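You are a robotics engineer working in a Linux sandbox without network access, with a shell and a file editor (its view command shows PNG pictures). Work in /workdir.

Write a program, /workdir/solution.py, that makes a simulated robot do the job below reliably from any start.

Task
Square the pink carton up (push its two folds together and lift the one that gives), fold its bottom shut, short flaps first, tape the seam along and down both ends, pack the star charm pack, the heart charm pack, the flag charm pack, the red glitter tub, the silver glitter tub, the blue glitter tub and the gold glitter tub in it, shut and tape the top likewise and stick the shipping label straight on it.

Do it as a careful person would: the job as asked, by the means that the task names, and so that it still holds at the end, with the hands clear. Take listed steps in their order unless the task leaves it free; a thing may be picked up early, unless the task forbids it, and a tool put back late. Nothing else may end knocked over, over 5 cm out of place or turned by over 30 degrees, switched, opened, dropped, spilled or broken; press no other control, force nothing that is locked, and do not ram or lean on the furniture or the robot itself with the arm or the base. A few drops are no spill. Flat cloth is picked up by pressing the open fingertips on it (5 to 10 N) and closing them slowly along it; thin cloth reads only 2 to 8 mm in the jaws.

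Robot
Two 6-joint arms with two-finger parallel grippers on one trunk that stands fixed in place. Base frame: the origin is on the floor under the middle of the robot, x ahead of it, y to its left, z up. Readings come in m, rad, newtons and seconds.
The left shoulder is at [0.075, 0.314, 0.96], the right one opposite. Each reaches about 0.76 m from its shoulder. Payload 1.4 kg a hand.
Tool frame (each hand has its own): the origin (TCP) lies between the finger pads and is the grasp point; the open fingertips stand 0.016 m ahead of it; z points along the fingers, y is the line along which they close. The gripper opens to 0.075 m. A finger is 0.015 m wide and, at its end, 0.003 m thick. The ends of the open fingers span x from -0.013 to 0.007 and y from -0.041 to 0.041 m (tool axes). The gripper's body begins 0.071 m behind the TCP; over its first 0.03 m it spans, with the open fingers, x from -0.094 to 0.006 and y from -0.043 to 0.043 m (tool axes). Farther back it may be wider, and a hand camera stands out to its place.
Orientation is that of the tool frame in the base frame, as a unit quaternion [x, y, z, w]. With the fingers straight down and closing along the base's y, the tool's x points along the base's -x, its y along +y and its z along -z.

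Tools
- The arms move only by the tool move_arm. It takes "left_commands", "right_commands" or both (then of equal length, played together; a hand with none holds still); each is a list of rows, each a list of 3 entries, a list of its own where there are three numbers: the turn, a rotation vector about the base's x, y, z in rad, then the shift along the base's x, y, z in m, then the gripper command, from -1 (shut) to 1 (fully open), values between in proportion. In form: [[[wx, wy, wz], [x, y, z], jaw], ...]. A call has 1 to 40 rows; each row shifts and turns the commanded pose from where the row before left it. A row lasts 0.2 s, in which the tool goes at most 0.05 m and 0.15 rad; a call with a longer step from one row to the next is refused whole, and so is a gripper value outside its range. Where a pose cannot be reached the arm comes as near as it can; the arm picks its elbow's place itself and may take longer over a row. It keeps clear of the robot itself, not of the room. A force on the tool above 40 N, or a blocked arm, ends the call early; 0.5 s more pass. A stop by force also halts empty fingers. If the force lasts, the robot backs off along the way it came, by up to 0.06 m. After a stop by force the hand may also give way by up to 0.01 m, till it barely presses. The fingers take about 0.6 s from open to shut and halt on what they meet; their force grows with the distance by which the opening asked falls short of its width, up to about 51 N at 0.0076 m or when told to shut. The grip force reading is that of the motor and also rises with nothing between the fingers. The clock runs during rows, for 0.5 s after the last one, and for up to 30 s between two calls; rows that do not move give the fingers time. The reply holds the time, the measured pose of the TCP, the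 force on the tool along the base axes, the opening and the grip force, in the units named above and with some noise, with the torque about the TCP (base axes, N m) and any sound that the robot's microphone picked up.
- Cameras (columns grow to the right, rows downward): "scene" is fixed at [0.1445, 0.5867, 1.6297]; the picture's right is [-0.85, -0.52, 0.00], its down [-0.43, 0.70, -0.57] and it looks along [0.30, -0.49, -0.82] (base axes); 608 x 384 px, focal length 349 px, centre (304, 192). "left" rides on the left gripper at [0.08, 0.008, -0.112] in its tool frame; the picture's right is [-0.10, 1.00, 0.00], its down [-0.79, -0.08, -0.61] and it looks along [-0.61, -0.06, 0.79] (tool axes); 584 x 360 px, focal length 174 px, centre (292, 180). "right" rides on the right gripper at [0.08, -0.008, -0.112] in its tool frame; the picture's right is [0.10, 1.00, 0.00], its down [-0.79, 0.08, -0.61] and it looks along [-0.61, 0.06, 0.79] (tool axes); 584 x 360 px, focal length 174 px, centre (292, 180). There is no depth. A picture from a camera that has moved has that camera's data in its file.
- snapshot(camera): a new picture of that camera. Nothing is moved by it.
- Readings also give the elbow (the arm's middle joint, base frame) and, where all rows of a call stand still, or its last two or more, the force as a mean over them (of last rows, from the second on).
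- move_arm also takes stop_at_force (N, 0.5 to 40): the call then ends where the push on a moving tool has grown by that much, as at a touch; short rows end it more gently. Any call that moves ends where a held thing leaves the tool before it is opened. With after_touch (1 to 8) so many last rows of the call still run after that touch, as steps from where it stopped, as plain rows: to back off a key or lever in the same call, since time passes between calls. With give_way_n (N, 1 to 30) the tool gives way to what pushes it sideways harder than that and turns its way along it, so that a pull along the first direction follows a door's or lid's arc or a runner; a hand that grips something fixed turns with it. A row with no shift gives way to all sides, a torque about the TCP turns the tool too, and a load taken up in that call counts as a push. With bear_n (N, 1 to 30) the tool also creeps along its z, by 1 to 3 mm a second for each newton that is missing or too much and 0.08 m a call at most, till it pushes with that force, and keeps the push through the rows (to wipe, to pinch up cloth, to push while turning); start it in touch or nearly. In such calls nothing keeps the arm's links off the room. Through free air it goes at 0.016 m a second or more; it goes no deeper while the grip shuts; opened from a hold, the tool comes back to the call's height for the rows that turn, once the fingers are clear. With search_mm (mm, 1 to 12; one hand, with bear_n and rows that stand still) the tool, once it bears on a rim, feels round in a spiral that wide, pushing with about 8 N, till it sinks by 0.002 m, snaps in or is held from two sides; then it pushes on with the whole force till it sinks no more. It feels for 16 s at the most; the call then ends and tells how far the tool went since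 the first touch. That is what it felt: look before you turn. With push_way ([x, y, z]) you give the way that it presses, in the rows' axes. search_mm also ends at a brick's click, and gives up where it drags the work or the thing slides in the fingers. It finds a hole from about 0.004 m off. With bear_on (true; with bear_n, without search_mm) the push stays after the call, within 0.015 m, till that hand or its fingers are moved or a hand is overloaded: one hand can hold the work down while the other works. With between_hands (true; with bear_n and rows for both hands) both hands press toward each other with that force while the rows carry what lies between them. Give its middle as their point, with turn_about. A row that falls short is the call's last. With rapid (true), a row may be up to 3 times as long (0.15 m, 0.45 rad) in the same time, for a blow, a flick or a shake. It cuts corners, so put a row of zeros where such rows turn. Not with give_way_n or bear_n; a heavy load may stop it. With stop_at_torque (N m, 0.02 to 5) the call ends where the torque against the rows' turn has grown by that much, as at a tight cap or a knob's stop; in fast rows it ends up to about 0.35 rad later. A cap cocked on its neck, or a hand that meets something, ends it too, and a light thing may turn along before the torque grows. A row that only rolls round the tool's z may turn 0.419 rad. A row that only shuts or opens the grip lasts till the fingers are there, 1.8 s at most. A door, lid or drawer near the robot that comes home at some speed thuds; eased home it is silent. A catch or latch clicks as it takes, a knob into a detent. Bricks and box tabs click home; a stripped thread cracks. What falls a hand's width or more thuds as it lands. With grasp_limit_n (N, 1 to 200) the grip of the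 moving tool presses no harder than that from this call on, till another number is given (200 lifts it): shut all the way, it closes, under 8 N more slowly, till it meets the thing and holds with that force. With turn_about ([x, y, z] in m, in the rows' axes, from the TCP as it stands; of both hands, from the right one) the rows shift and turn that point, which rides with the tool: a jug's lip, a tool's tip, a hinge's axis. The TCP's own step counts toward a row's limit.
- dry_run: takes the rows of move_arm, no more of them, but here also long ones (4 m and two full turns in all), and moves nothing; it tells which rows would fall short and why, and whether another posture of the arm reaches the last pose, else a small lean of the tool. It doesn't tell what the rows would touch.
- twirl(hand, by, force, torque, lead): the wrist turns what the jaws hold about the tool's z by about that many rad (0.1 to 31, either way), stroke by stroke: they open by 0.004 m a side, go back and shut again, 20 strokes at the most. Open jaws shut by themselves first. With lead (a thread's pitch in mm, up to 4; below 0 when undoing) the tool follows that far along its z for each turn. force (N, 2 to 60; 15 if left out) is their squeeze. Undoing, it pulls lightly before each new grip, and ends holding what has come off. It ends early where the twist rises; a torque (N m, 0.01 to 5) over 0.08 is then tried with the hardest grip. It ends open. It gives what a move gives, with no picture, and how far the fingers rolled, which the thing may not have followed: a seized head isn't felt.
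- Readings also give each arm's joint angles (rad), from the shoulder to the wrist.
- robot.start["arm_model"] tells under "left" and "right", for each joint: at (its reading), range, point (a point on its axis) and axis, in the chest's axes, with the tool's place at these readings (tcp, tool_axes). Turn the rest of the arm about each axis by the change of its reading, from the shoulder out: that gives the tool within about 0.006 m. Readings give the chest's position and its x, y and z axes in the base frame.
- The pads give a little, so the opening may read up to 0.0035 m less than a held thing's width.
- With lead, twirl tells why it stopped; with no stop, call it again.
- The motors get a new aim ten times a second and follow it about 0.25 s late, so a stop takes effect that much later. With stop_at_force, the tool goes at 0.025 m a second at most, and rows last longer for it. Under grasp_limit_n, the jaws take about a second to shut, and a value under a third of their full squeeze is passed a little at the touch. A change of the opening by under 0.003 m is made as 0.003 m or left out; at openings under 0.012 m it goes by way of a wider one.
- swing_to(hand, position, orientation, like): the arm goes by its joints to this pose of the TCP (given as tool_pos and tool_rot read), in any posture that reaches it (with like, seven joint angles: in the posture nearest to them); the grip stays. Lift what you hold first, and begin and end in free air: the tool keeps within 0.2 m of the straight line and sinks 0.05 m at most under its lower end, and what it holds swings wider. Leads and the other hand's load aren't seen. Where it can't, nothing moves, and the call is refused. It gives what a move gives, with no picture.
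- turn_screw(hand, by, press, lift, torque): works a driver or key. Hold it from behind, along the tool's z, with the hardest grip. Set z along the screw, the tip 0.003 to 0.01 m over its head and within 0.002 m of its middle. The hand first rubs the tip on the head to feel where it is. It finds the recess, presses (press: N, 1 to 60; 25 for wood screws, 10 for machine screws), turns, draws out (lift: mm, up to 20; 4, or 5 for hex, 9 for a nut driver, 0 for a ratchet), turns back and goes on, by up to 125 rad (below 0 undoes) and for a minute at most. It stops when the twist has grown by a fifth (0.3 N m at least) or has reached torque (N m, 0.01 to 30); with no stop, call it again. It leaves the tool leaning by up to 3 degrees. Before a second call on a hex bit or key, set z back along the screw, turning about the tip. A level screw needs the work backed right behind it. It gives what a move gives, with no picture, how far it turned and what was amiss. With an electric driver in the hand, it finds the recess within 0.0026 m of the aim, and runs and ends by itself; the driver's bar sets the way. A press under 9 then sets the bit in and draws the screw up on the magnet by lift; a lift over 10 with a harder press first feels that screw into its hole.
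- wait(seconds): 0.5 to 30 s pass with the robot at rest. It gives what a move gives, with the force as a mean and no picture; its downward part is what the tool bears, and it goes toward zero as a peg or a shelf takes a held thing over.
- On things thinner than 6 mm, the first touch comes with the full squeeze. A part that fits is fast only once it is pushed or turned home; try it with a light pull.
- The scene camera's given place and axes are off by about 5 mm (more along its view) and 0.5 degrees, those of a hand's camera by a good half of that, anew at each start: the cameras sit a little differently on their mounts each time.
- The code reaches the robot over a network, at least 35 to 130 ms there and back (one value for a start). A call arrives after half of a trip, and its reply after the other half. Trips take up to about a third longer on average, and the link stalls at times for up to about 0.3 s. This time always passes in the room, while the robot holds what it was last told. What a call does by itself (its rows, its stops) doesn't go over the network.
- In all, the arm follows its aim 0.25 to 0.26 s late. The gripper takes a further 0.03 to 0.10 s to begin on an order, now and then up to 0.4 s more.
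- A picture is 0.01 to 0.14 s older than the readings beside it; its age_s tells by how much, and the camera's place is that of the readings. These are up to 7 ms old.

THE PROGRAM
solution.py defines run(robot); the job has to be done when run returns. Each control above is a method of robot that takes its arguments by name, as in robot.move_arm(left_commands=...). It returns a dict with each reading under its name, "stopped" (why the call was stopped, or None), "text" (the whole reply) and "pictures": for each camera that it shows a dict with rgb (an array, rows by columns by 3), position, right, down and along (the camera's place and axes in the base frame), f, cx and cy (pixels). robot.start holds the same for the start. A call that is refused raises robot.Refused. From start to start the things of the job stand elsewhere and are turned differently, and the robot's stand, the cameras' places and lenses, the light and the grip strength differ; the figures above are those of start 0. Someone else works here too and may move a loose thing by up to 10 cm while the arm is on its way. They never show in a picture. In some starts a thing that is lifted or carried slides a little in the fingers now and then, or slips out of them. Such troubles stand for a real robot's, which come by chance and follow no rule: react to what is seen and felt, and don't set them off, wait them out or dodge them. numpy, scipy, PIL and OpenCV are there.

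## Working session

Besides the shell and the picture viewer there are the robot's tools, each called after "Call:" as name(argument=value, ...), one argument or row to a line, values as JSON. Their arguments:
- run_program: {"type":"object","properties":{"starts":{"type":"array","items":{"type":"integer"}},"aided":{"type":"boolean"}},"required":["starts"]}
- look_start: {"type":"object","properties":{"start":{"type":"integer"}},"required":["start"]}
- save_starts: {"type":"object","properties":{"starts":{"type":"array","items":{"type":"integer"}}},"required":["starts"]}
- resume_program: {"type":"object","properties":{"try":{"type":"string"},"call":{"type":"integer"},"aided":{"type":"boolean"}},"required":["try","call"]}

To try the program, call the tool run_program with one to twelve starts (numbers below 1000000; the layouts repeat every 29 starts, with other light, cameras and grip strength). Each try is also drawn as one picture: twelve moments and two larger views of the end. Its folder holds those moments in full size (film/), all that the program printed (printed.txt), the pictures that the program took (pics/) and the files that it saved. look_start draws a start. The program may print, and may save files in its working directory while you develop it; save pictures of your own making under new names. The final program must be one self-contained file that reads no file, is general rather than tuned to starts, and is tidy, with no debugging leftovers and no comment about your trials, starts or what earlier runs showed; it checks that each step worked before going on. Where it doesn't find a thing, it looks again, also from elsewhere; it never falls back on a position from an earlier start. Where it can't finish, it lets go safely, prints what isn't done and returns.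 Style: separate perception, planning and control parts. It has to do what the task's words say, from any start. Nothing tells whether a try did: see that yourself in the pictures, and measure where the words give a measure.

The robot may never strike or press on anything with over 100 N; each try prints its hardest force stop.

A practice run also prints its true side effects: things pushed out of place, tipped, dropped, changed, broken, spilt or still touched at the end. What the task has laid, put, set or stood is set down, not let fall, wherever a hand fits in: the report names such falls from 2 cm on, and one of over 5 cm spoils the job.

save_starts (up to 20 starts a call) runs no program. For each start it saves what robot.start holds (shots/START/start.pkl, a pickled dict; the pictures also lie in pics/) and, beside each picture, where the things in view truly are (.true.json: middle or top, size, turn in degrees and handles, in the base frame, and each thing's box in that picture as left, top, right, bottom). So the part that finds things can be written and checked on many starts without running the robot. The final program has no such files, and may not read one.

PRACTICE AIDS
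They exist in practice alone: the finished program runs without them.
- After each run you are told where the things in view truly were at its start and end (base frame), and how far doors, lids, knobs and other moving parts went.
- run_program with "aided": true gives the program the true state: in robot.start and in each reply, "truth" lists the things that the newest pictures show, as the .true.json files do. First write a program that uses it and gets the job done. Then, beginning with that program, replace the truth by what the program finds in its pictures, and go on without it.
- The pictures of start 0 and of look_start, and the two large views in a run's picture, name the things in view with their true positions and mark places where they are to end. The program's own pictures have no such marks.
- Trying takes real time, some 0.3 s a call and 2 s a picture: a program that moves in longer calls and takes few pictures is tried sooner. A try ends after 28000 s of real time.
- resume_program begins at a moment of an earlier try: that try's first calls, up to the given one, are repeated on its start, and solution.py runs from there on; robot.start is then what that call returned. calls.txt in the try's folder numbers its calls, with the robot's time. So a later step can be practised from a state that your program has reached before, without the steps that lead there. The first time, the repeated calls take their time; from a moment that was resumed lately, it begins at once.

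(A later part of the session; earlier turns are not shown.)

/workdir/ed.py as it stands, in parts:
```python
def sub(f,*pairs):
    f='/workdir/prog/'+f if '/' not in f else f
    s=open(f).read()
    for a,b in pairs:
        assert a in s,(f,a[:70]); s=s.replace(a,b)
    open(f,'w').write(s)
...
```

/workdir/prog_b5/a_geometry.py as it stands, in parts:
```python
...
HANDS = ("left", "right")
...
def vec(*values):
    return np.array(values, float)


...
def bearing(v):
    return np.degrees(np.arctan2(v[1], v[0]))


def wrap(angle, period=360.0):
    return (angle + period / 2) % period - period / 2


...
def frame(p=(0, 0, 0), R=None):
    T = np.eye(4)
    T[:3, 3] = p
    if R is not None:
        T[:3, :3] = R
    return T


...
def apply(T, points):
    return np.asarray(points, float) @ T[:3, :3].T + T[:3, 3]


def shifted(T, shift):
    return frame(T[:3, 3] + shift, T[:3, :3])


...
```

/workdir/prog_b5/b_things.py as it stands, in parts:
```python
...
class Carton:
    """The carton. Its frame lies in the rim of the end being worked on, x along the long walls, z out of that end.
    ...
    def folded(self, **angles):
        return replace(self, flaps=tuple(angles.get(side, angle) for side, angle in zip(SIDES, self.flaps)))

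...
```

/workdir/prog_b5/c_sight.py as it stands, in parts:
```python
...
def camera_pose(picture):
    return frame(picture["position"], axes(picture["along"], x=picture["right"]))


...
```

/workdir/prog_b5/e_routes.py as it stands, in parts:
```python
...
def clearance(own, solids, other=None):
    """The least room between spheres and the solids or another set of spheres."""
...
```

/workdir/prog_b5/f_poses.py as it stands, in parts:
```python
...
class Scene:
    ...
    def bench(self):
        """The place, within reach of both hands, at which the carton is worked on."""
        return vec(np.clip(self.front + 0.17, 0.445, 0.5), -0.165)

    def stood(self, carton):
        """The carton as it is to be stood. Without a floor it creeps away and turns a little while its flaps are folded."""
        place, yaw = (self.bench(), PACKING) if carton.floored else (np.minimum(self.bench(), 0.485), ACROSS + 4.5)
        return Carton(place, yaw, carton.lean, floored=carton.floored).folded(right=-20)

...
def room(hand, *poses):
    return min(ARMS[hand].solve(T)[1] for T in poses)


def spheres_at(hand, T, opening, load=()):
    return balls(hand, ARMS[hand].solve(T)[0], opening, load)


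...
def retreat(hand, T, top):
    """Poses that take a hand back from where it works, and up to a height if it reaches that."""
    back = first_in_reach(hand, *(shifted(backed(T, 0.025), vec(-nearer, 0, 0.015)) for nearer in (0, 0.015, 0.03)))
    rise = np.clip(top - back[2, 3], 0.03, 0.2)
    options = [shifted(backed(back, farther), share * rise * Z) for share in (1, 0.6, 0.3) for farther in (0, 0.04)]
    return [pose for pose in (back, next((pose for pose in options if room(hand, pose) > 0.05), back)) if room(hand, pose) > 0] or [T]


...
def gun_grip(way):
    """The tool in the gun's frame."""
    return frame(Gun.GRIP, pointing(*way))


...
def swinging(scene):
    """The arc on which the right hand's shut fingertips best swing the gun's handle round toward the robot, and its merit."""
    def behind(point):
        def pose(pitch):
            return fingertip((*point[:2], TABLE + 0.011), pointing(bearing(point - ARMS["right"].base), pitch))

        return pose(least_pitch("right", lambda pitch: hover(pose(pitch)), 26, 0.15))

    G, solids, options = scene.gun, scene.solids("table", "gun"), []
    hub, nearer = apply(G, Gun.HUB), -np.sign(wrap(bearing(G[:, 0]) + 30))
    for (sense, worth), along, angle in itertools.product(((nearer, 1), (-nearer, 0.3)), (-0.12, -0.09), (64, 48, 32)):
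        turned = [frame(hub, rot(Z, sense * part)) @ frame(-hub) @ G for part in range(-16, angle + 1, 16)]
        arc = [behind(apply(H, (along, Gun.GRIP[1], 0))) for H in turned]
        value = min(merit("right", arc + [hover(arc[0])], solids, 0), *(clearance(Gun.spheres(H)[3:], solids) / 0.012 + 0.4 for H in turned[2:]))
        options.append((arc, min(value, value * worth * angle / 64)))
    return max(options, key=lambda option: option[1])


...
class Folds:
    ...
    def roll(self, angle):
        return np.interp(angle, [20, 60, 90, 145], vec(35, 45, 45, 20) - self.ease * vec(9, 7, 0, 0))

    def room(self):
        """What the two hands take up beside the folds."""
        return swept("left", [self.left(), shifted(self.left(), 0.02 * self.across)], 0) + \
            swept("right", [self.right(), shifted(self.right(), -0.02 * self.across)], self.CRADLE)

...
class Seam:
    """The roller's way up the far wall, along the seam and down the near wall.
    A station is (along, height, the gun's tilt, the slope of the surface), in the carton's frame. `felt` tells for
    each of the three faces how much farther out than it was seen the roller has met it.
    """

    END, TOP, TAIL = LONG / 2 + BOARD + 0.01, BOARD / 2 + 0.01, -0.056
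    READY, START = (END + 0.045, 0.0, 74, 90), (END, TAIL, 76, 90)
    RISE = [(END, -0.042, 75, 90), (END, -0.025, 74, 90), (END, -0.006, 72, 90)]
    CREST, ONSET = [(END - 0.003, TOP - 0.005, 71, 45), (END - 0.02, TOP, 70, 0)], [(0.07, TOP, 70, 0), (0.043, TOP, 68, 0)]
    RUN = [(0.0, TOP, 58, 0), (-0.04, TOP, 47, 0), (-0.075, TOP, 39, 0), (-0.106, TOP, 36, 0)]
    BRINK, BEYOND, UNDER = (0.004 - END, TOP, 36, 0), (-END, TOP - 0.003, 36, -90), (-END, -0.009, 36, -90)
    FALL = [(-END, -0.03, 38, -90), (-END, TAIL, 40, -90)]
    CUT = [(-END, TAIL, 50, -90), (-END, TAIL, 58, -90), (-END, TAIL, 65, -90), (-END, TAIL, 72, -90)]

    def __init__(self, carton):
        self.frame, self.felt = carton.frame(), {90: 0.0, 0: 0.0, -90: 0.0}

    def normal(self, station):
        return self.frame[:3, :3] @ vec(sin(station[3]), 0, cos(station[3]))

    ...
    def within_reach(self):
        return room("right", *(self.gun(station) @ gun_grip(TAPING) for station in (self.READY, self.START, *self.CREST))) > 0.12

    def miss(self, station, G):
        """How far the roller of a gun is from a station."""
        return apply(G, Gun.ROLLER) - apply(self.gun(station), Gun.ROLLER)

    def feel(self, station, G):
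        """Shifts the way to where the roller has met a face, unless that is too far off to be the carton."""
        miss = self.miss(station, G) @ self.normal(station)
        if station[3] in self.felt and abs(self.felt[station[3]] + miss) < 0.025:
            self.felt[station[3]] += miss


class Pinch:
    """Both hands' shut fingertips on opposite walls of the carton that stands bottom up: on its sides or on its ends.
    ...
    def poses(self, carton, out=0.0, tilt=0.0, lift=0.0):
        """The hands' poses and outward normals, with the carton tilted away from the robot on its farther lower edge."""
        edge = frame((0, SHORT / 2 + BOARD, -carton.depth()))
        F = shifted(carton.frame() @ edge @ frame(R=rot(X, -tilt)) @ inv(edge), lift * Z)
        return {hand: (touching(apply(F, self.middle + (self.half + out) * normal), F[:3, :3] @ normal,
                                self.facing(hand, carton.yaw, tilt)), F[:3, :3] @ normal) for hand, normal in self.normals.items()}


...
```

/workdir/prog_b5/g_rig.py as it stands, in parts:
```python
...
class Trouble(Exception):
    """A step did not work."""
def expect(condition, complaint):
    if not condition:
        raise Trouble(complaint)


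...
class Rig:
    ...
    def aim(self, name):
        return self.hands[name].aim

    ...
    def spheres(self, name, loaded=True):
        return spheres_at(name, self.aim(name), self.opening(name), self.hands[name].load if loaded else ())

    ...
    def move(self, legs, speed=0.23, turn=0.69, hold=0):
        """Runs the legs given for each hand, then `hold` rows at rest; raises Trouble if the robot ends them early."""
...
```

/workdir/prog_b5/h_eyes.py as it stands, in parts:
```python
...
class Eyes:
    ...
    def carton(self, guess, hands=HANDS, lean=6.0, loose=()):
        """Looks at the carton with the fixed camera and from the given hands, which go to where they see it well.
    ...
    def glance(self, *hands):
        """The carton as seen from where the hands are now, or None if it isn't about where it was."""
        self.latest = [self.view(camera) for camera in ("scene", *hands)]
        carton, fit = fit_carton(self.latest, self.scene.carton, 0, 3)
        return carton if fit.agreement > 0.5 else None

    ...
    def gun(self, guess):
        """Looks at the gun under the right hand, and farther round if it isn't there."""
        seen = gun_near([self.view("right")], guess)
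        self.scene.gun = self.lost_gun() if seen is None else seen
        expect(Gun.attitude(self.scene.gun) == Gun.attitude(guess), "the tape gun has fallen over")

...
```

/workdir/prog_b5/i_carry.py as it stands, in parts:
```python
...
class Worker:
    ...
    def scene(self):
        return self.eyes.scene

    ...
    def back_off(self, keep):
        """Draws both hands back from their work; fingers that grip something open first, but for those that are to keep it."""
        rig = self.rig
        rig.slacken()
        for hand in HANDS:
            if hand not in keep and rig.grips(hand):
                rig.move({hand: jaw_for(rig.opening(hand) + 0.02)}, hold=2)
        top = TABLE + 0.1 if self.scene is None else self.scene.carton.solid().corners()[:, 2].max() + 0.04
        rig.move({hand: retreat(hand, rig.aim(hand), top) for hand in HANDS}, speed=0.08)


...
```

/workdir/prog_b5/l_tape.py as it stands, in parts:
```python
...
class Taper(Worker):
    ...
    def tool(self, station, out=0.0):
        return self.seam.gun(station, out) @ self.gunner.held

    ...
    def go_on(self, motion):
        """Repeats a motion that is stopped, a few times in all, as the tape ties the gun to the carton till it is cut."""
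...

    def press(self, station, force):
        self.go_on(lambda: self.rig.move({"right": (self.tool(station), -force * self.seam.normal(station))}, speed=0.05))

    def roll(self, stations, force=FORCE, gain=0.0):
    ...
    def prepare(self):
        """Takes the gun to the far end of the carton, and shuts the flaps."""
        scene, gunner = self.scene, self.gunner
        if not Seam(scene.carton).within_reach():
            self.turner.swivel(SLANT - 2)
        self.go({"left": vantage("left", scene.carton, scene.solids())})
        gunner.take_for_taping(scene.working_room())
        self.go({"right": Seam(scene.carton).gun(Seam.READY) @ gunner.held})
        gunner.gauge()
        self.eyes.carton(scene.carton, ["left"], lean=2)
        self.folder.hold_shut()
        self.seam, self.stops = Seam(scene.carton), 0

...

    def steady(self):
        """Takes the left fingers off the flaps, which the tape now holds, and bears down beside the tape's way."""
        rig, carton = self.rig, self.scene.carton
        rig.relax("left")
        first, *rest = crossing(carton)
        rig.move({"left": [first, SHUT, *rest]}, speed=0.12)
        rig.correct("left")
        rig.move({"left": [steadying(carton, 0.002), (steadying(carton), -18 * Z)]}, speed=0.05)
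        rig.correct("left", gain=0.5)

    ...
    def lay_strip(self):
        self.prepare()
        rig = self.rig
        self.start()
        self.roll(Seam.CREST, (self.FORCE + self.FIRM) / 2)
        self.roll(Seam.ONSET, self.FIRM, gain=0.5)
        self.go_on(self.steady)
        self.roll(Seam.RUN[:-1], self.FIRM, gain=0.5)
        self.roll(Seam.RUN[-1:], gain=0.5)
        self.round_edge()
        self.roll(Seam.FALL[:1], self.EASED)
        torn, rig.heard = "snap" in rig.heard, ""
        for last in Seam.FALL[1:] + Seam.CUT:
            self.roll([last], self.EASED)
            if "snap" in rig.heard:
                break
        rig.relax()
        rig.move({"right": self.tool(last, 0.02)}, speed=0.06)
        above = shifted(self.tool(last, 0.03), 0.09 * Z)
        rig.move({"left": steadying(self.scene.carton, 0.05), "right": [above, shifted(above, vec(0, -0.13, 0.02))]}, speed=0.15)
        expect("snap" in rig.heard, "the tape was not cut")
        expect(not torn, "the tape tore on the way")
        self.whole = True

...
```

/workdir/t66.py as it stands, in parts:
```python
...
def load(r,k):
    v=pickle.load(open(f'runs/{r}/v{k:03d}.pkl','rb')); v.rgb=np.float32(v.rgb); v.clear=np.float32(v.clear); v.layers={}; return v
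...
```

```bash
cd /workdir; cat ed.py; cat > /tmp/e.py <<'EOF'
import sys; sys.path.insert(0,'/workdir')
from ed import *
sub('prog/h_eyes.py',("return carton if fit.agreement > 0.5 else None","return carton if fit.agreement > 0.38 else None"))
sub('prog/l_tape.py',
("""    def press(self, station, force):
        self.go_on(lambda: self.rig.move({"right": (self.tool(station), -force * self.seam.normal(station))}, speed=0.05))
""","""    def press(self, station, force, out=0.0):
        self.go_on(lambda: self.rig.move({"right": (self.tool(station, out), -force * self.seam.normal(station))}, speed=0.05))
"""),
("""        if not Seam(scene.carton).within_reach():
""","""        if not scene.on_bench() or not Seam(scene.carton).within_reach():
"""),
("""    def steady(self):
""","""    def mount_edge(self):
        \"\"\"Rolls over the far edge. The tape's pull may lift that edge till the roller hooks on it; it is then led higher.\"\"\"
        for station in Seam.CREST:
            self.press(station, (self.FORCE + self.FIRM) / 2)
        for out in (0.002, 0.008, 0.014, 0.02):
            self.press(Seam.ONSET[0], self.FIRM)
            if self.seam.behind(Seam.ONSET[0], self.gun()) < 0.021:
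                return
            self.press(Seam.HOP, 0.25 * self.FORCE, out)
        raise Trouble("the roller doesn't get onto the top")

    def steady(self):
"""),
("""        self.roll(Seam.CREST, (self.FORCE + self.FIRM) / 2)
        self.roll(Seam.ONSET, self.FIRM, gain=0.5)
""","""        self.mount_edge()
        self.roll(Seam.ONSET, self.FIRM, gain=0.5)
        expect(self.seam.behind(Seam.ONSET[-1], self.gun()) < 0.025, "the roller is stuck")
"""))
sub('prog/f_poses.py',
("""    RUN = [(0.0, TOP, 58, 0)""","""    HOP = (END - 0.035, TOP, 70, 0)
    RUN = [(0.0, TOP, 58, 0)"""),
("""    def feel(self, station, G):
""","""    def behind(self, station, G):
        return self.miss(station, G) @ self.frame[:3, 0]

    def feel(self, station, G):
"""),
("""    def stood(self, carton):
""","""    def on_bench(self):
        return np.linalg.norm(self.carton.place - self.bench()) < 0.06

    def stood(self, carton):
"""),
("""    hub, nearer = apply(G, Gun.HUB), -np.sign(wrap(bearing(G[:, 0]) + 30))
""","""    hub, nearer = apply(G, Gun.HUB), -np.sign(wrap(bearing(G[:, 0]) + 30))
    wedged = min(clearance(Gun.spheres(G)[:3], solids), 0)
"""),
("""        options.append((arc, min(value, value * worth * angle / 64)))
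""","""        shoving = wedged - min(clearance(Gun.spheres(H)[:3], solids) for H in turned[2:])
        options.append((arc, min(value, value * worth * angle / 64 * np.interp(shoving, [0, 0.025], [1, 0.05]))))
"""))
sub('prog/i_carry.py',
("""        rig.move({hand: retreat(hand, rig.aim(hand), top) for hand in HANDS}, speed=0.08)
""","""        for hands in (HANDS, HANDS[:1], HANDS[1:]):
            with suppress(Trouble):
                rig.move({hand: retreat(hand, rig.aim(hand), top) for hand in hands}, speed=0.08)
                if hands == HANDS:
                    return
"""))
EOF
python3 /tmp/e.py; sed -n 1,25p prog/a_geometry.py; grep -n "C(" runs/064_start40/printed.txt | awk -F'|' '{print substr($1,1,28), $2}' | awk '{k=$3; if (k!=p) print; p=k}' | sed -n 40,75p | cut -c1-110
```

```text
def sub(f,*pairs):
    f='/workdir/prog/'+f if '/' not in f else f
    s=open(f).read()
    for a,b in pairs:
        assert a in s,(f,a[:70]); s=s.replace(a,b)
    open(f,'w').write(s)
def between(f,a,b,new):
    f='/workdir/prog/'+f if '/' not in f else f
    s=open(f).read(); i=s.index(a); j=s.index(b,i+1) if b else len(s)
    open(f,'w').write(s[:i]+new+s[j:])
"""Squares up a flat carton, tapes its bottom, packs it, tapes its top and labels it, with two soft arms."""
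import copy
import itertools
import re
from dataclasses import dataclass, replace
from functools import partial

import cv2
import numpy as np
from scipy.optimize import lsq_linear

# ---------------------------------------------------------------------------------------------------------------------
# Geometry and kinematics. Lengths are in metres; angles are in degrees, except joint values and rotation vectors.
# ---------------------------------------------------------------------------------------------------------------------

HANDS = ("left", "right")
SIDE = {"left": 1.0, "right": -1.0}
OTHER = {"left": "right", "right": "left"}
X, Y, Z = np.eye(3)
DOWN = np.diag([-1.0, 1.0, -1.0])
TABLE = 0.74


def vec(*values):
    return np.array(values, float)
164:[291] start_long_flap:18  C(515,-108,873) y137 t92 bbf=-16 bw=91 fbf=36 lbf=87 rbf=84 rw=89
165:[292] start_long_flap:18  C(517,-105,875) y138 t93 bbf=-16 bw=91 fbf=36 lbf=87 rbf=84 rw=89
166:[293] let_go:41 l(426,-7  C(521,-102,866) y138 t90 bbf=-16 bw=91 fbf=32 lbf=87 rbf=83 rw=89
167:[294] let_go:42 l(388,-9  C(518,-102,866) y139 t90 bbf=-16 bw=91 fbf=32 lbf=87 rbf=83 rw=89
168:   carton [52, 53, 54] (  C(518,-102,866) y139 t90 bbf=-16 bw=91 fbf=32 lbf=87 lw=89 rbf=83 rw=89
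174:[302] fold_long_flaps:19  C(518,-102,866) y139 t90 bbf=-16 bw=91 fbf=32 lbf=87 lw=89 rbf=83 rw=89
175:[302] fold_long_flaps:20  C(519,-102,866) y139 t90 bbf=-13 bw=91 fbf=32 lbf=87 lw=89 rbf=83 rw=89
176:[303] fold_long_flaps:20  C(518,-104,866) y140 t90 bbf=-6 bw=91 fbf=33 lbf=87 lw=89 rbf=83 rw=89
179:[306] fold_long_flaps:20  C(517,-99,866) y140 t90 bbf=-11 bw=92 fbf=80 lbf=89 lw=88 rbf=89 rw=88
180:[307] fold_long_flaps:20  C(516,-95,866) y140 t90 bbf=-12 bw=91 fbf=90 lbf=90 lw=89 rbf=90 rw=89
181:[308] fold_long_flaps:20  C(518,-93,866) y140 t90 bw=91 fbf=90 lbf=90 lw=89 rbf=90 rw=89
182:[309] fold_long_flaps:20  C(518,-92,866) y140 t90 bbf=17 bw=91 fbf=90 lbf=90 lw=89 rbf=90 rw=89
183:[310] fold_long_flaps:20  C(520,-90,866) y140 t90 bbf=31 bw=91 fbf=90 lbf=90 lw=89 rbf=90 rw=89
186:[312] fold_long_flaps:20  C(518,-92,866) y140 t90 bbf=74 bw=91 fbf=90 lbf=90 lw=89 rbf=90 rw=89
187:[313] fold_long_flaps:20  C(516,-95,866) y140 t90 bbf=89 bw=91 fbf=90 lbf=90 lw=89 rbf=90 rw=89
188:[315] fold_long_flaps:20  C(517,-94,866) y140 t90 bbf=44 bw=91 fbf=52 lbf=88 lw=89 rbf=87 rw=89
189:   carton [55, 56, 57] (  C(517,-94,866) y140 t90 bbf=44 bw=91 fbf=52 lbf=88 lw=89 rbf=87 rw=89
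196:[328] descend:25 r(309,-  C(517,-94,866) y140 t90 bbf=44 bw=91 fbf=52 lbf=88 rbf=87 rw=89
197:[329] descend:27 r(313,-  C(517,-94,866) y140 t90 bbf=44 bw=91 fbf=52 lbf=88 rbf=87 rw=89
198:[330] descend:31 r(314,-  C(517,-94,866) y140 t90 bbf=44 bw=91 fbf=52 lbf=88 rbf=87 rw=89
199:[332] grip:35 r(316,-739  C(517,-94,866) y140 t90 bbf=44 bw=91 fbf=52 lbf=88 rbf=87 rw=89
200:[333] take:222 r(313,-74  C(517,-94,866) y140 t90 bbf=44 bw=91 fbf=52 lbf=88 rbf=87 rw=89
205:[341] back_off:52 l(387,  C(490,51,866) y147 t90 bbf=43 bw=92 fbf=51 lbf=89 lw=88 rbf=88 rw=88
206:   carton [59, 60, 61] (  C(490,51,866) y147 t90 bbf=43 bw=92 fbf=51 lbf=89 lw=88 rbf=88 rw=88
208:   carton [62, 63, 64] (  C(490,51,866) y147 t90 bbf=43 bw=92 fbf=51 lbf=89 lw=88 rbf=88 rw=88
210:     left=54     right=4  C(490,51,866) y147 t90 bbf=43 bw=92 fbf=51 lbf=89 lw=88 rbf=88 rw=88
217:[371] descend:25 r(617,-  C(490,51,866) y147 t90 bbf=43 bw=92 fbf=51 lbf=89 rbf=88 rw=88
218:[373] descend:27 r(626,-  C(490,51,866) y147 t90 bbf=43 bw=92 fbf=51 lbf=89 rbf=88 rw=88
219:[373] descend:31 r(628,-  C(490,51,866) y147 t90 bbf=43 bw=92 fbf=51 lbf=89 rbf=88 rw=88
220:[375] swing:312 r(590,-5  C(490,51,866) y147 t90 bbf=43 bw=92 fbf=51 lbf=89 rbf=88 rw=88
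221:[376] swing:312 r(549,-5  C(490,51,866) y147 t90 bbf=43 bw=92 fbf=51 lbf=89 rbf=88 rw=88
222:[377] swing:312 r(515,-5  C(490,51,866) y147 t90 bbf=43 bw=92 fbf=51 lbf=89 rbf=88 rw=88
223:[378] swing:312 r(487,-5  C(490,51,866) y147 t90 bbf=43 bw=92 fbf=51 lbf=89 rbf=88 rw=88
224:[380] swing:312 r(460,-4  C(490,51,866) y147 t90 bbf=43 bw=92 fbf=51 lbf=89 rbf=88 rw=88
225:[381] let_go:41 r(461,-4  C(490,51,866) y147 t90 bbf=43 bw=92 fbf=51 lbf=89 rbf=88 rw=88
226:[382] let_go:42 r(466,-5  C(490,51,866) y147 t90 bbf=43 bw=92 fbf=51 lbf=89 rbf=88 rw=88
```

```bash
cd /workdir; sed -i 's/^from dataclasses import dataclass, replace/from contextlib import suppress\nfrom dataclasses import dataclass, replace/' prog/a_geometry.py; cat > t68.py <<'EOF'
import sys; sys.path.insert(0,'prog')
from z_job import *
for yaw in (-60,-46,-33,-15):
  print('yaw',yaw)
  for x in (0.42,0.48,0.54,0.6):
    row=[]
    for y in (-0.33,-0.27,-0.22,-0.165,-0.11,-0.05,0.02):
        c=Carton(vec(x,y),yaw).folded(left=42,right=42,near=88,far=88); p=Pinch(False)
        r=min(room(h,shifted(T,0.05*Z),T) for o in (0.025,0) for h,(T,_) in p.poses(c,o).items())
        ps=p.poses(c); a=spheres_at('left',ps['left'][0],0); b=spheres_at('right',ps['right'][0],0)
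        d=(np.linalg.norm(a[:,None,:3]-b[None,:,:3],axis=2)-a[:,None,3]-b[None,:,3]).min()
        s=Seam(c); rs=room('right',*(s.gun(st)@gun_grip(TAPING) for st in (s.READY,s.START,*s.CREST,*s.RUN,*s.FALL,*s.CUT)))
        row.append(f'{r:5.2f}/{d:5.2f}/{rs:5.2f}')
    print(x,' '.join(row))
EOF
python3 t68.py
```

```text
yaw -60
0.42 -0.22/ 0.16/ 0.53  0.42/ 0.16/ 0.47  0.46/ 0.16/ 0.43  0.38/ 0.16/ 0.41  0.15/ 0.16/ 0.38 -0.05/ 0.16/ 0.37 -0.23/ 0.16/-0.33
0.48 -0.61/ 0.15/ 0.60 -0.35/ 0.15/ 0.63 -0.18/ 0.16/ 0.57  0.27/ 0.16/ 0.52  0.23/ 0.16/ 0.49  0.06/ 0.16/ 0.46 -0.11/ 0.16/-0.34
0.54 -1.05/ 0.15/ 0.34 -0.79/ 0.14/ 0.61 -0.62/ 0.14/ 0.70 -0.47/ 0.15/ 0.64 -0.38/ 0.16/ 0.59 -0.33/ 0.16/ 0.48 -0.36/ 0.15/-0.42
0.6 -1.54/ 0.16/-0.34 -1.28/ 0.14/-0.20 -1.11/ 0.13/-0.12 -0.97/ 0.13/ 0.15 -0.87/ 0.13/ 0.19 -0.83/ 0.12/-0.03 -0.85/ 0.12/-0.57
yaw -46
0.42  0.49/ 0.16/ 0.36  0.59/ 0.16/ 0.48  0.56/ 0.16/ 0.53  0.50/ 0.16/ 0.51  0.50/ 0.16/ 0.50  0.34/ 0.16/ 0.49  0.16/ 0.16/ 0.48
0.48 -0.19/ 0.16/ 0.31  0.46/ 0.16/ 0.49  0.72/ 0.16/ 0.63  0.70/ 0.16/ 0.68  0.60/ 0.16/ 0.64  0.43/ 0.16/ 0.61  0.26/ 0.16/ 0.58
0.54 -0.59/ 0.16/-0.33 -0.34/ 0.16/-0.16 -0.18/ 0.16/ 0.20  0.25/ 0.16/ 0.38  0.45/ 0.16/ 0.42  0.49/ 0.16/ 0.37  0.34/ 0.16/ 0.10
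0.6 -1.03/ 0.17/-0.70 -0.79/ 0.15/-0.53 -0.62/ 0.15/-0.43 -0.49/ 0.15/-0.37 -0.40/ 0.15/-0.35 -0.36/ 0.16/-0.37 -0.39/ 0.16/-0.46
yaw -33
0.42  0.52/ 0.16/ 0.11  0.63/ 0.16/ 0.33  0.61/ 0.16/ 0.40  0.54/ 0.16/ 0.53  0.52/ 0.16/ 0.63  0.56/ 0.16/ 0.63  0.50/ 0.16/ 0.62
0.48  0.57/ 0.16/-0.34  0.72/ 0.16/-0.13  0.80/ 0.16/ 0.34  0.73/ 0.16/ 0.51  0.71/ 0.16/ 0.57  0.69/ 0.16/ 0.55  0.59/ 0.16/ 0.40
0.54 -0.22/ 0.16/-0.69  0.41/ 0.16/-0.49  0.67/ 0.16/-0.36  0.84/ 0.16/-0.28  0.76/ 0.16/-0.25  0.68/ 0.16/-0.26  0.59/ 0.16/-0.34
0.6 -0.62/ 0.17/-1.10 -0.38/ 0.16/-0.90 -0.22/ 0.16/-0.78  0.07/ 0.16/-0.70  0.35/ 0.16/-0.66  0.44/ 0.16/-0.68  0.37/ 0.16/-0.77
yaw -15
0.42  0.47/ 0.16/-0.97  0.62/ 0.16/-0.62  0.70/ 0.16/-0.11  0.62/ 0.16/ 0.30  0.58/ 0.16/ 0.37  0.58/ 0.16/ 0.50  0.57/ 0.16/ 0.34
0.48  0.53/ 0.16/-1.02  0.69/ 0.16/-0.63  0.81/ 0.16/-0.47  0.83/ 0.16/-0.35  0.79/ 0.16/-0.29  0.79/ 0.16/-0.29  0.68/ 0.16/-0.37
0.54  0.53/ 0.16/-1.28  0.70/ 0.16/-1.04  0.81/ 0.16/-0.88  0.92/ 0.16/-0.77  0.92/ 0.16/-0.71  0.81/ 0.16/-0.72  0.68/ 0.16/-0.79
0.6 -0.19/ 0.16/-1.75  0.50/ 0.16/-1.50  0.76/ 0.16/-1.35  0.86/ 0.16/-1.24  0.89/ 0.16/-1.19  0.79/ 0.16/-1.19  0.68/ 0.16/-1.27
```

```bash
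cd /workdir; ls runs/064_start34 runs/064_start34/film | head -70 | tr '\n' ' '; for s in 34 40 47 53 44 52 31 33 39 45 54; do echo "--- $s"; tail -6 runs/064_start$s/printed.txt | cut -c1-260 | grep -E "L\(|label" | tail -1; done
```

```text
runs/064_start34: calls.txt ck_01_83.00.pkl ck_02_84.00.pkl ck_03_136.40.pkl ck_04_172.80.pkl ck_05_198.90.pkl ck_06_251.00.pkl ck_07_288.90.pkl ck_08_310.30.pkl ck_09_419.70.pkl ck_10_466.10.pkl ck_11_492.40.pkl ck_12_507.20.pkl ck_13_560.50.pkl ck_14_708.70.pkl ck_15_756.40.pkl ck_16_808.30.pkl ck_17_857.00.pkl ck_18_907.80.pkl ck_19_954.60.pkl ck_20_973.40.pkl ck_21_1010.60.pkl ck_22_1032.70.pkl ck_23_1125.80.pkl ck_24_1162.00.pkl ck_25_1183.40.pkl ck_26_1201.20.pkl film film.png fit000.pkl fit027.pkl fit030.pkl fit033.pkl fit035.pkl fit038.pkl fit041.pkl fit044.pkl fit047.pkl fit050.pkl fit053.pkl fit060.pkl fit064.pkl fit067.pkl fit070.pkl fit073.pkl fit076.pkl fit079.pkl fit081.pkl fit084.pkl fit087.pkl fit093.pkl fit096.pkl fit099.pkl fit117.pkl fit122.pkl fit127.pkl fit132.pkl fit137.pkl fit142.pkl fit144.pkl fit147.pkl fit150.pkl fit153.pkl fit158.pkl fit162.pkl fit167.pkl fit169.pkl pics printed.txt --- 34
--- 40
--- 47
--- 53
--- 44
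--- 52
--- 31
--- 33
--- 39
--- 45
--- 54
```

```bash
cd /workdir; ls runs/064_start34/film runs/064_start34/pics | head -30 | tr '\n' ' '; tail -14 runs/064_start34/printed.txt | cut -c1-240; grep -n "Sticker" -A40 prog/f_poses.py | sed -n 1,60p; cat prog/n_label.py
```

```text
runs/064_start34/film: 00_0s.png 01_1007s.png 02_1063s.png 03_1081s.png 04_1093s.png 05_1111s.png 06_1138s.png 07_1149s.png 08_1155s.png 09_1161s.png 10_1174s.png 11_1205s.png  runs/064_start34/pics: 000_left.json 000_left.png 000_right.json 000_right.png 000_scene.json 000_scene.png 004_scene.json 004_scene.png 007_left.json 007_left.png 009_left.json 009_left.png 012_left.json 012_left.png 014_left.json [1188] descend:25 r(483,-634,788) e(-3,3,0) F(0,0,1) w60 | 
[1189] descend:27 r(493,-635,768) e(2,0,0) F(0,0,1) w60 | 
[1190] descend:31 r(493,-635,765) e(2,-1,2) F(-2,0,1) w60 | 
[1191] grip:35 r(492,-635,764) e(1,0,1) F(0,0,2) w22 | 
[1192] take:222 r(493,-638,797) e(2,-3,-6) F(1,0,-7) w22 | 
[1195] lower:259 r(544,-602,775) e(-2,2,-1) F(-2,2,-2) w22 | 
[1196] lower:261 r(546,-605,764) e(0,-1,0) F(-5,5,1) w22 | 
[1198] lower:264 r(547,-603,764) e(1,1,0) F(-3,2,1) w22 | 
[1199] let_go:41 r(548,-604,765) e(2,0,1) F(-1,2,0) w60 | 
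[1200] let_go:42 r(536,-608,833) e(5,-2,0) F(4,-3,-2) w60 | 
   gun [173] (594,-583,769) y4 d(-4,1,0) err(-1,0,0) 0.2

== 26 put the gun back: t=1201.2 call 1159
                                                                                                                                                                                                                                                
686:class Sticker:
687-    """The label in the left fingers, which pinch its free end, askew if the carton or the reach asks for that.
688-
689-    Poses are given in the frame of the label as it lies on the feeder, or as it is to lie beside the carton's seam.
690-    """
691-
692-    OPENING = 0.046
693-
694-    def __init__(self, scene):
695-        self.feeder = upright(scene.label.place, wrap(scene.label.yaw, 180), TABLE + LABEL.height)
696-        solids = [solid for solid in scene.solids() if solid.distance(self.feeder[:3, 3]) > 0.01]
697-        self.merit = -np.inf
698-        for askew, dip in itertools.product((-15, -30, -45, -60), (16, 22, 28)):
699-            T = self.feeder @ self.pinch(dip, askew=askew)
700-            value = merit("left", [T, backed(T, 0.04)], solids, self.OPENING)
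701-            if value > self.merit + 0.05:
702-                self.merit, self.askew, self.dip = value, askew, dip
703-
704-    @staticmethod
705-    def place(carton):
706-        return carton.frame() @ frame((-0.005, 0.037, BOARD / 2))
707-
708-    def pinch(self, dip, forward=0.0, up=0.0, askew=None):
709-        R = rot(Y, dip) @ pointing(self.askew if askew is None else askew, 90, 0, 90)
710-        return fingertip((forward - 0.034, 0, up), R)
711-
712-    def peeling(self):
713-        return [self.feeder @ self.pinch(*at) for at in ((self.dip + 6, 0.001, 0.018), (32, 0.006, 0.045), (32, 0.006, 0.085))]
714-
715-    def laying(self, carton):
716-        """From above the carton down to where the far part of the label lies on it."""
717-        return [self.place(carton) @ self.pinch(*at) for at in ((28, 0.009, 0.085), (28, 0.009, 0.045), (24, 0.004, 0.022), (22, 0.001, 0.009))]
718-
719-    @classmethod
720-    def pinning(cls, carton, height=0.0):
721-        """The right hand's shut fingertips on the label's far half."""
722-        def pose(pitch, height):
723-            return cls.place(carton) @ touching(vec(0.018, 0, height), Z, pointing(70, pitch))
724-
725-        return pose(least_pitch("right", lambda pitch: pose(pitch, 0.09), 22), height)
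726-
from m_pack import *

# ---------------------------------------------------------------------------------------------------------------------
# Control: the label
# ---------------------------------------------------------------------------------------------------------------------


class Labeller(Worker):
    """Peels the label off its feeder with the left hand and sticks it on the top, along the seam.

    `sticker` is set while the label is in the fingers.
    """

    sticker, laid = None, False

    def take_stock(self):
        """The hands that hold the label."""
        return [] if self.sticker is None else ["left"]

    def peel(self):
        rig = self.rig
        self.go({"right": vantage("right", self.scene.carton, self.scene.solids())})
        self.eyes.label()
        sticker = Sticker(self.scene)
        expect(sticker.merit > BRUSHING, "the label can't be reached")
        T = sticker.feeder @ sticker.pinch(sticker.dip)
        self.go({"left": shifted(backed(T, 0.04), -0.004 * Z)}, jaw_for(Sticker.OPENING))
        rig.track({"left": shifted(backed(T, 0.03), -0.002 * Z)}, speed=0.08)
        rig.track({"left": backed(T, 0.018)}, speed=0.08)
        rig.track({"left": T}, speed=0.04)
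        rig.move({"left": T})
        rig.move({"left": SHUT}, hold=3)
        rig.move({"left": sticker.peeling()}, speed=0.04)
        expect(not self.eyes.label_on_feeder(), "the label has stayed on its feeder")
        self.sticker = sticker

    def stick(self):
        if self.laid:
            return
        if self.sticker is None:
            self.peel()
        rig, scene, sticker = self.rig, self.scene, self.sticker
        rig.hands["left"].carry([(0, 0, 0.055, 0.045)])
        self.go({"left": sticker.laying(scene.carton)[0]})
        rig.hands["left"].carry()
        carton = self.eyes.carton(scene.carton, ["right"], lean=2)
        self.go({"right": Sticker.pinning(carton, 0.09)}, SHUT)
        for T in sticker.laying(carton):
            rig.track({"left": T}, speed=0.05)
        rig.track({"right": Sticker.pinning(carton, 0.015)}, speed=0.1)
        rig.move({"right": [Sticker.pinning(carton), -7 * Z]}, speed=0.04, hold=1)
        self.sticker, self.laid = None, True
        rig.move({"left": (shifted(T, 0.004 * Z), jaw_for(0.014))}, hold=2)
        rig.move({"left": backed(shifted(T, 0.004 * Z), 0.035)}, speed=0.03)
        rig.relax()
        rig.move({"left": shifted(backed(T, 0.05), 0.05 * Z), "right": Sticker.pinning(carton, 0.06)}, speed=0.1)

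    def smooth(self):
        """Strokes the label down, first near its middle and then near its sides."""
        rig, carton = self.rig, self.scene.carton
        self.go({"left": Sticker.stroking(carton, 0.03, 0.04), "right": Sticker.anchoring(carton, 0.04)}, SHUT)
        rig.track({"right": Sticker.anchoring(carton, 0.01)}, speed=0.1)
        rig.move({"right": [Sticker.anchoring(carton), -16 * Z]}, speed=0.04)
        rig.correct("right", gain=0.5)
        for opening in (0.014, 0.042):
            rig.track({"left": (Sticker.stroking(carton, 0.04, 0.015), jaw_for(opening))}, speed=0.12)
            rig.move({"left": [(Sticker.stroking(carton, along), -4.5 * Z) for along in (0.04, -0.046)] +
                              [Sticker.stroking(carton, -0.046, 0.025)]}, speed=0.05)
        rig.relax()
        rig.move({"left": Sticker.stroking(carton, -0.046, 0.05), "right": Sticker.anchoring(carton, 0.05)}, speed=0.1)
        carton = self.eyes.carton(carton, lean=2)
        label = self.eyes.label_on(carton)
        expect(label is not None and abs(wrap(label.yaw - carton.yaw, 180)) < 8, "the label is not seen to lie straight on the carton")
```

View /workdir/runs/064_start34/film.png

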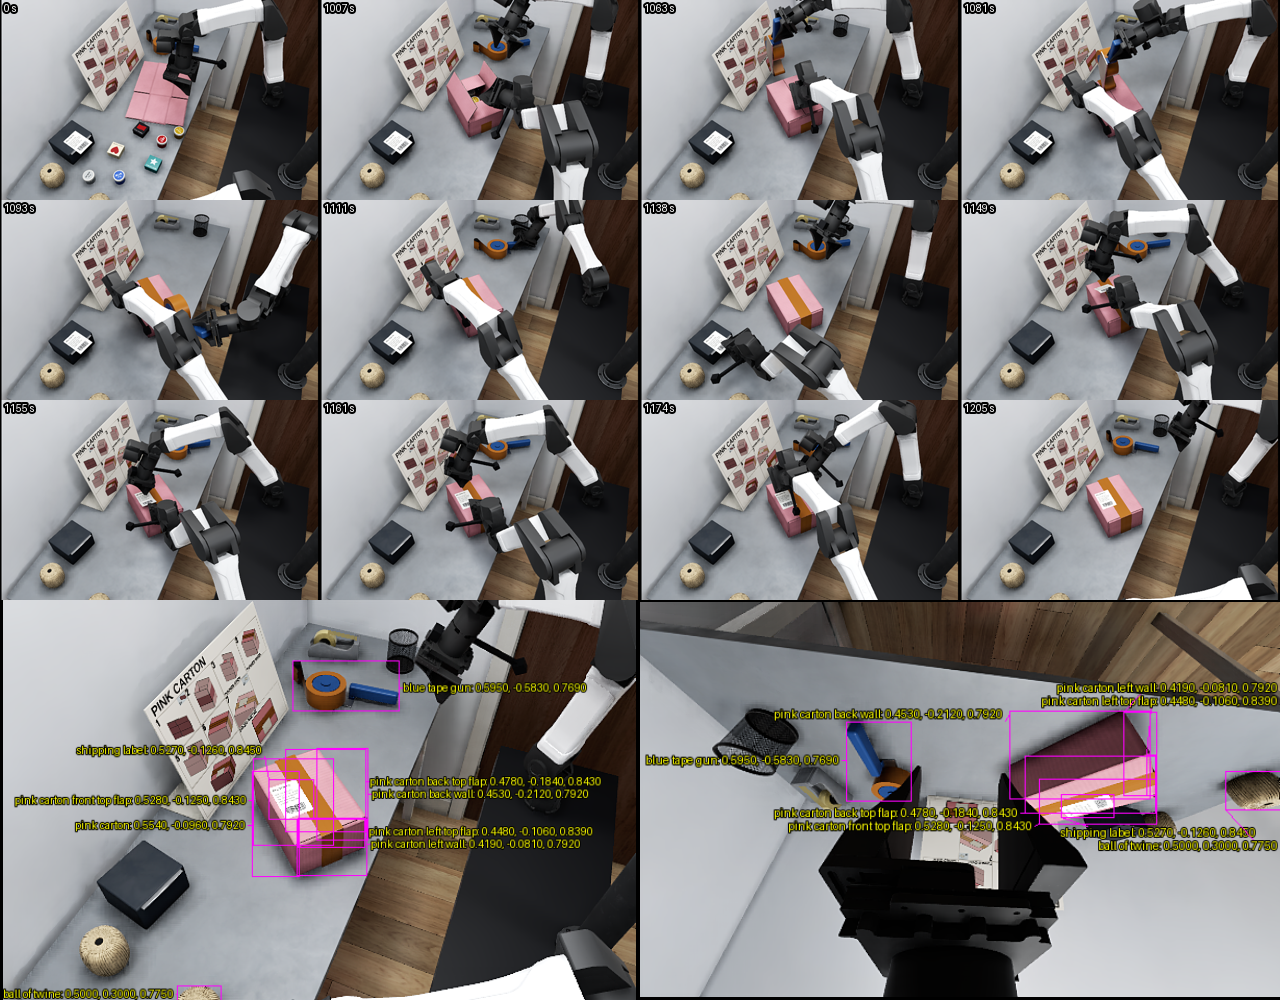

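```bash
cd /workdir; cat > fin.py <<'EOF'
import sys,glob,json,os
import numpy as np, cv2
from PIL import Image
run=sys.argv[1]; cams=sys.argv[2].split(',') if len(sys.argv)>2 else ['left']
tiles=[]
for d in sorted(glob.glob(f'runs/{run}_start*'),key=lambda d:int(d.split('start')[1])):
    for cam in cams:
        k=-1
        if ':' in cam: cam,k=cam.split(':'); k=int(k)
        fs=sorted(glob.glob(d+f'/pics/*_{cam}.png'),key=lambda f:int(os.path.basename(f).split('_')[0]))
        im=np.array(Image.open(fs[k]).convert('RGB')); f=im.astype(float)
        pink=(f[...,0]>1.18*f[...,1])&(f[...,2]>0.97*f[...,1])&(f[...,0]>110)
        n,l,st,c=cv2.connectedComponentsWithStats(cv2.morphologyEx(np.uint8(pink),cv2.MORPH_CLOSE,np.ones((25,25))))
        x,y=c[1+st[1:,4].argmax()] if n>1 else (292,180)
        x0=int(np.clip(x-80,0,im.shape[1]-160)); y0=int(np.clip(y-65,0,im.shape[0]-130))
        t=cv2.resize(im[y0:y0+130,x0:x0+160],None,fx=2,fy=2,interpolation=cv2.INTER_CUBIC)
        cv2.putText(t,d.split('start')[1],(4,20),0,0.7,(255,255,0),2); tiles.append(t)
while len(tiles)%4: tiles.append(np.zeros_like(tiles[0]))
Image.fromarray(np.vstack([np.hstack(tiles[i:i+4]) for i in range(0,len(tiles),4)])).save('v/a.png')
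EOF
python3 fin.py 064 scene
```

```text
(no output)
```

View /workdir/v/a.png

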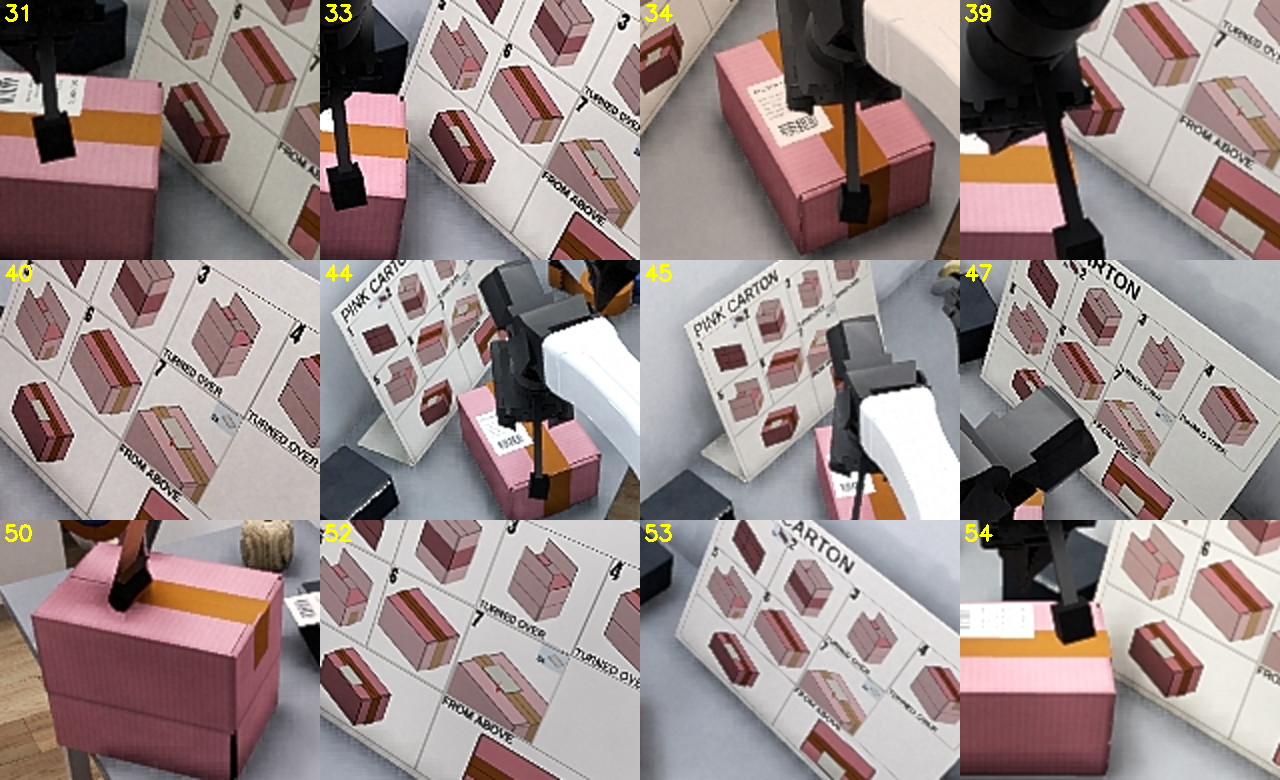

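```bash
cd /workdir; cat runs/064_start34/pics/000_scene.json; cat > fin.py <<'EOF'
import sys,glob,json,os
import numpy as np, cv2
from PIL import Image
# usage: fin.py RUN cam:index[,cam:index] [half size m]
run=sys.argv[1]; cams=sys.argv[2].split(',')
tiles=[]
for d in sorted(glob.glob(f'runs/{run}_start*'),key=lambda d:int(d.split('start')[1])):
    for cam in cams:
        k=-1
        if ':' in cam: cam,k=cam.split(':'); k=int(k)
        fs=sorted(glob.glob(d+f'/pics/*_{cam}.png'),key=lambda f:int(os.path.basename(f).split('_')[0]))
        im=np.array(Image.open(fs[k]).convert('RGB')); J=json.load(open(fs[k][:-3]+'json'))
        v=np.array([0.475,-0.16,0.81])-J['position']; z=v@J['along']; x=J['cx']+J['f']*(v@J['right'])/z; y=J['cy']+J['f']*(v@J['down'])/z
        s=320/(2*0.17*J['f']/z)
        t=cv2.warpAffine(im,np.array([[s,0,160-s*x],[0,s,130-s*y]]),(320,260),flags=cv2.INTER_CUBIC)
        cv2.putText(t,d.split('start')[1],(4,20),0,0.7,(255,255,0),2); tiles.append(t)
while len(tiles)%4: tiles.append(np.zeros_like(tiles[0]))
Image.fromarray(np.vstack([np.hstack(tiles[i:i+4]) for i in range(0,len(tiles),4)])).save('v/a.png')
EOF
python3 fin.py 064 left
```

```text
{"position": [0.1978, 0.5163, 1.6768], "right": [-0.9241, -0.3821, 0.0], "down": [-0.29, 0.7014, -0.6512], "along": [0.2488, -0.6018, -0.7589], "f": 518.7, "cx": 304.0, "cy": 192.0, "age_s": 0.07}
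```

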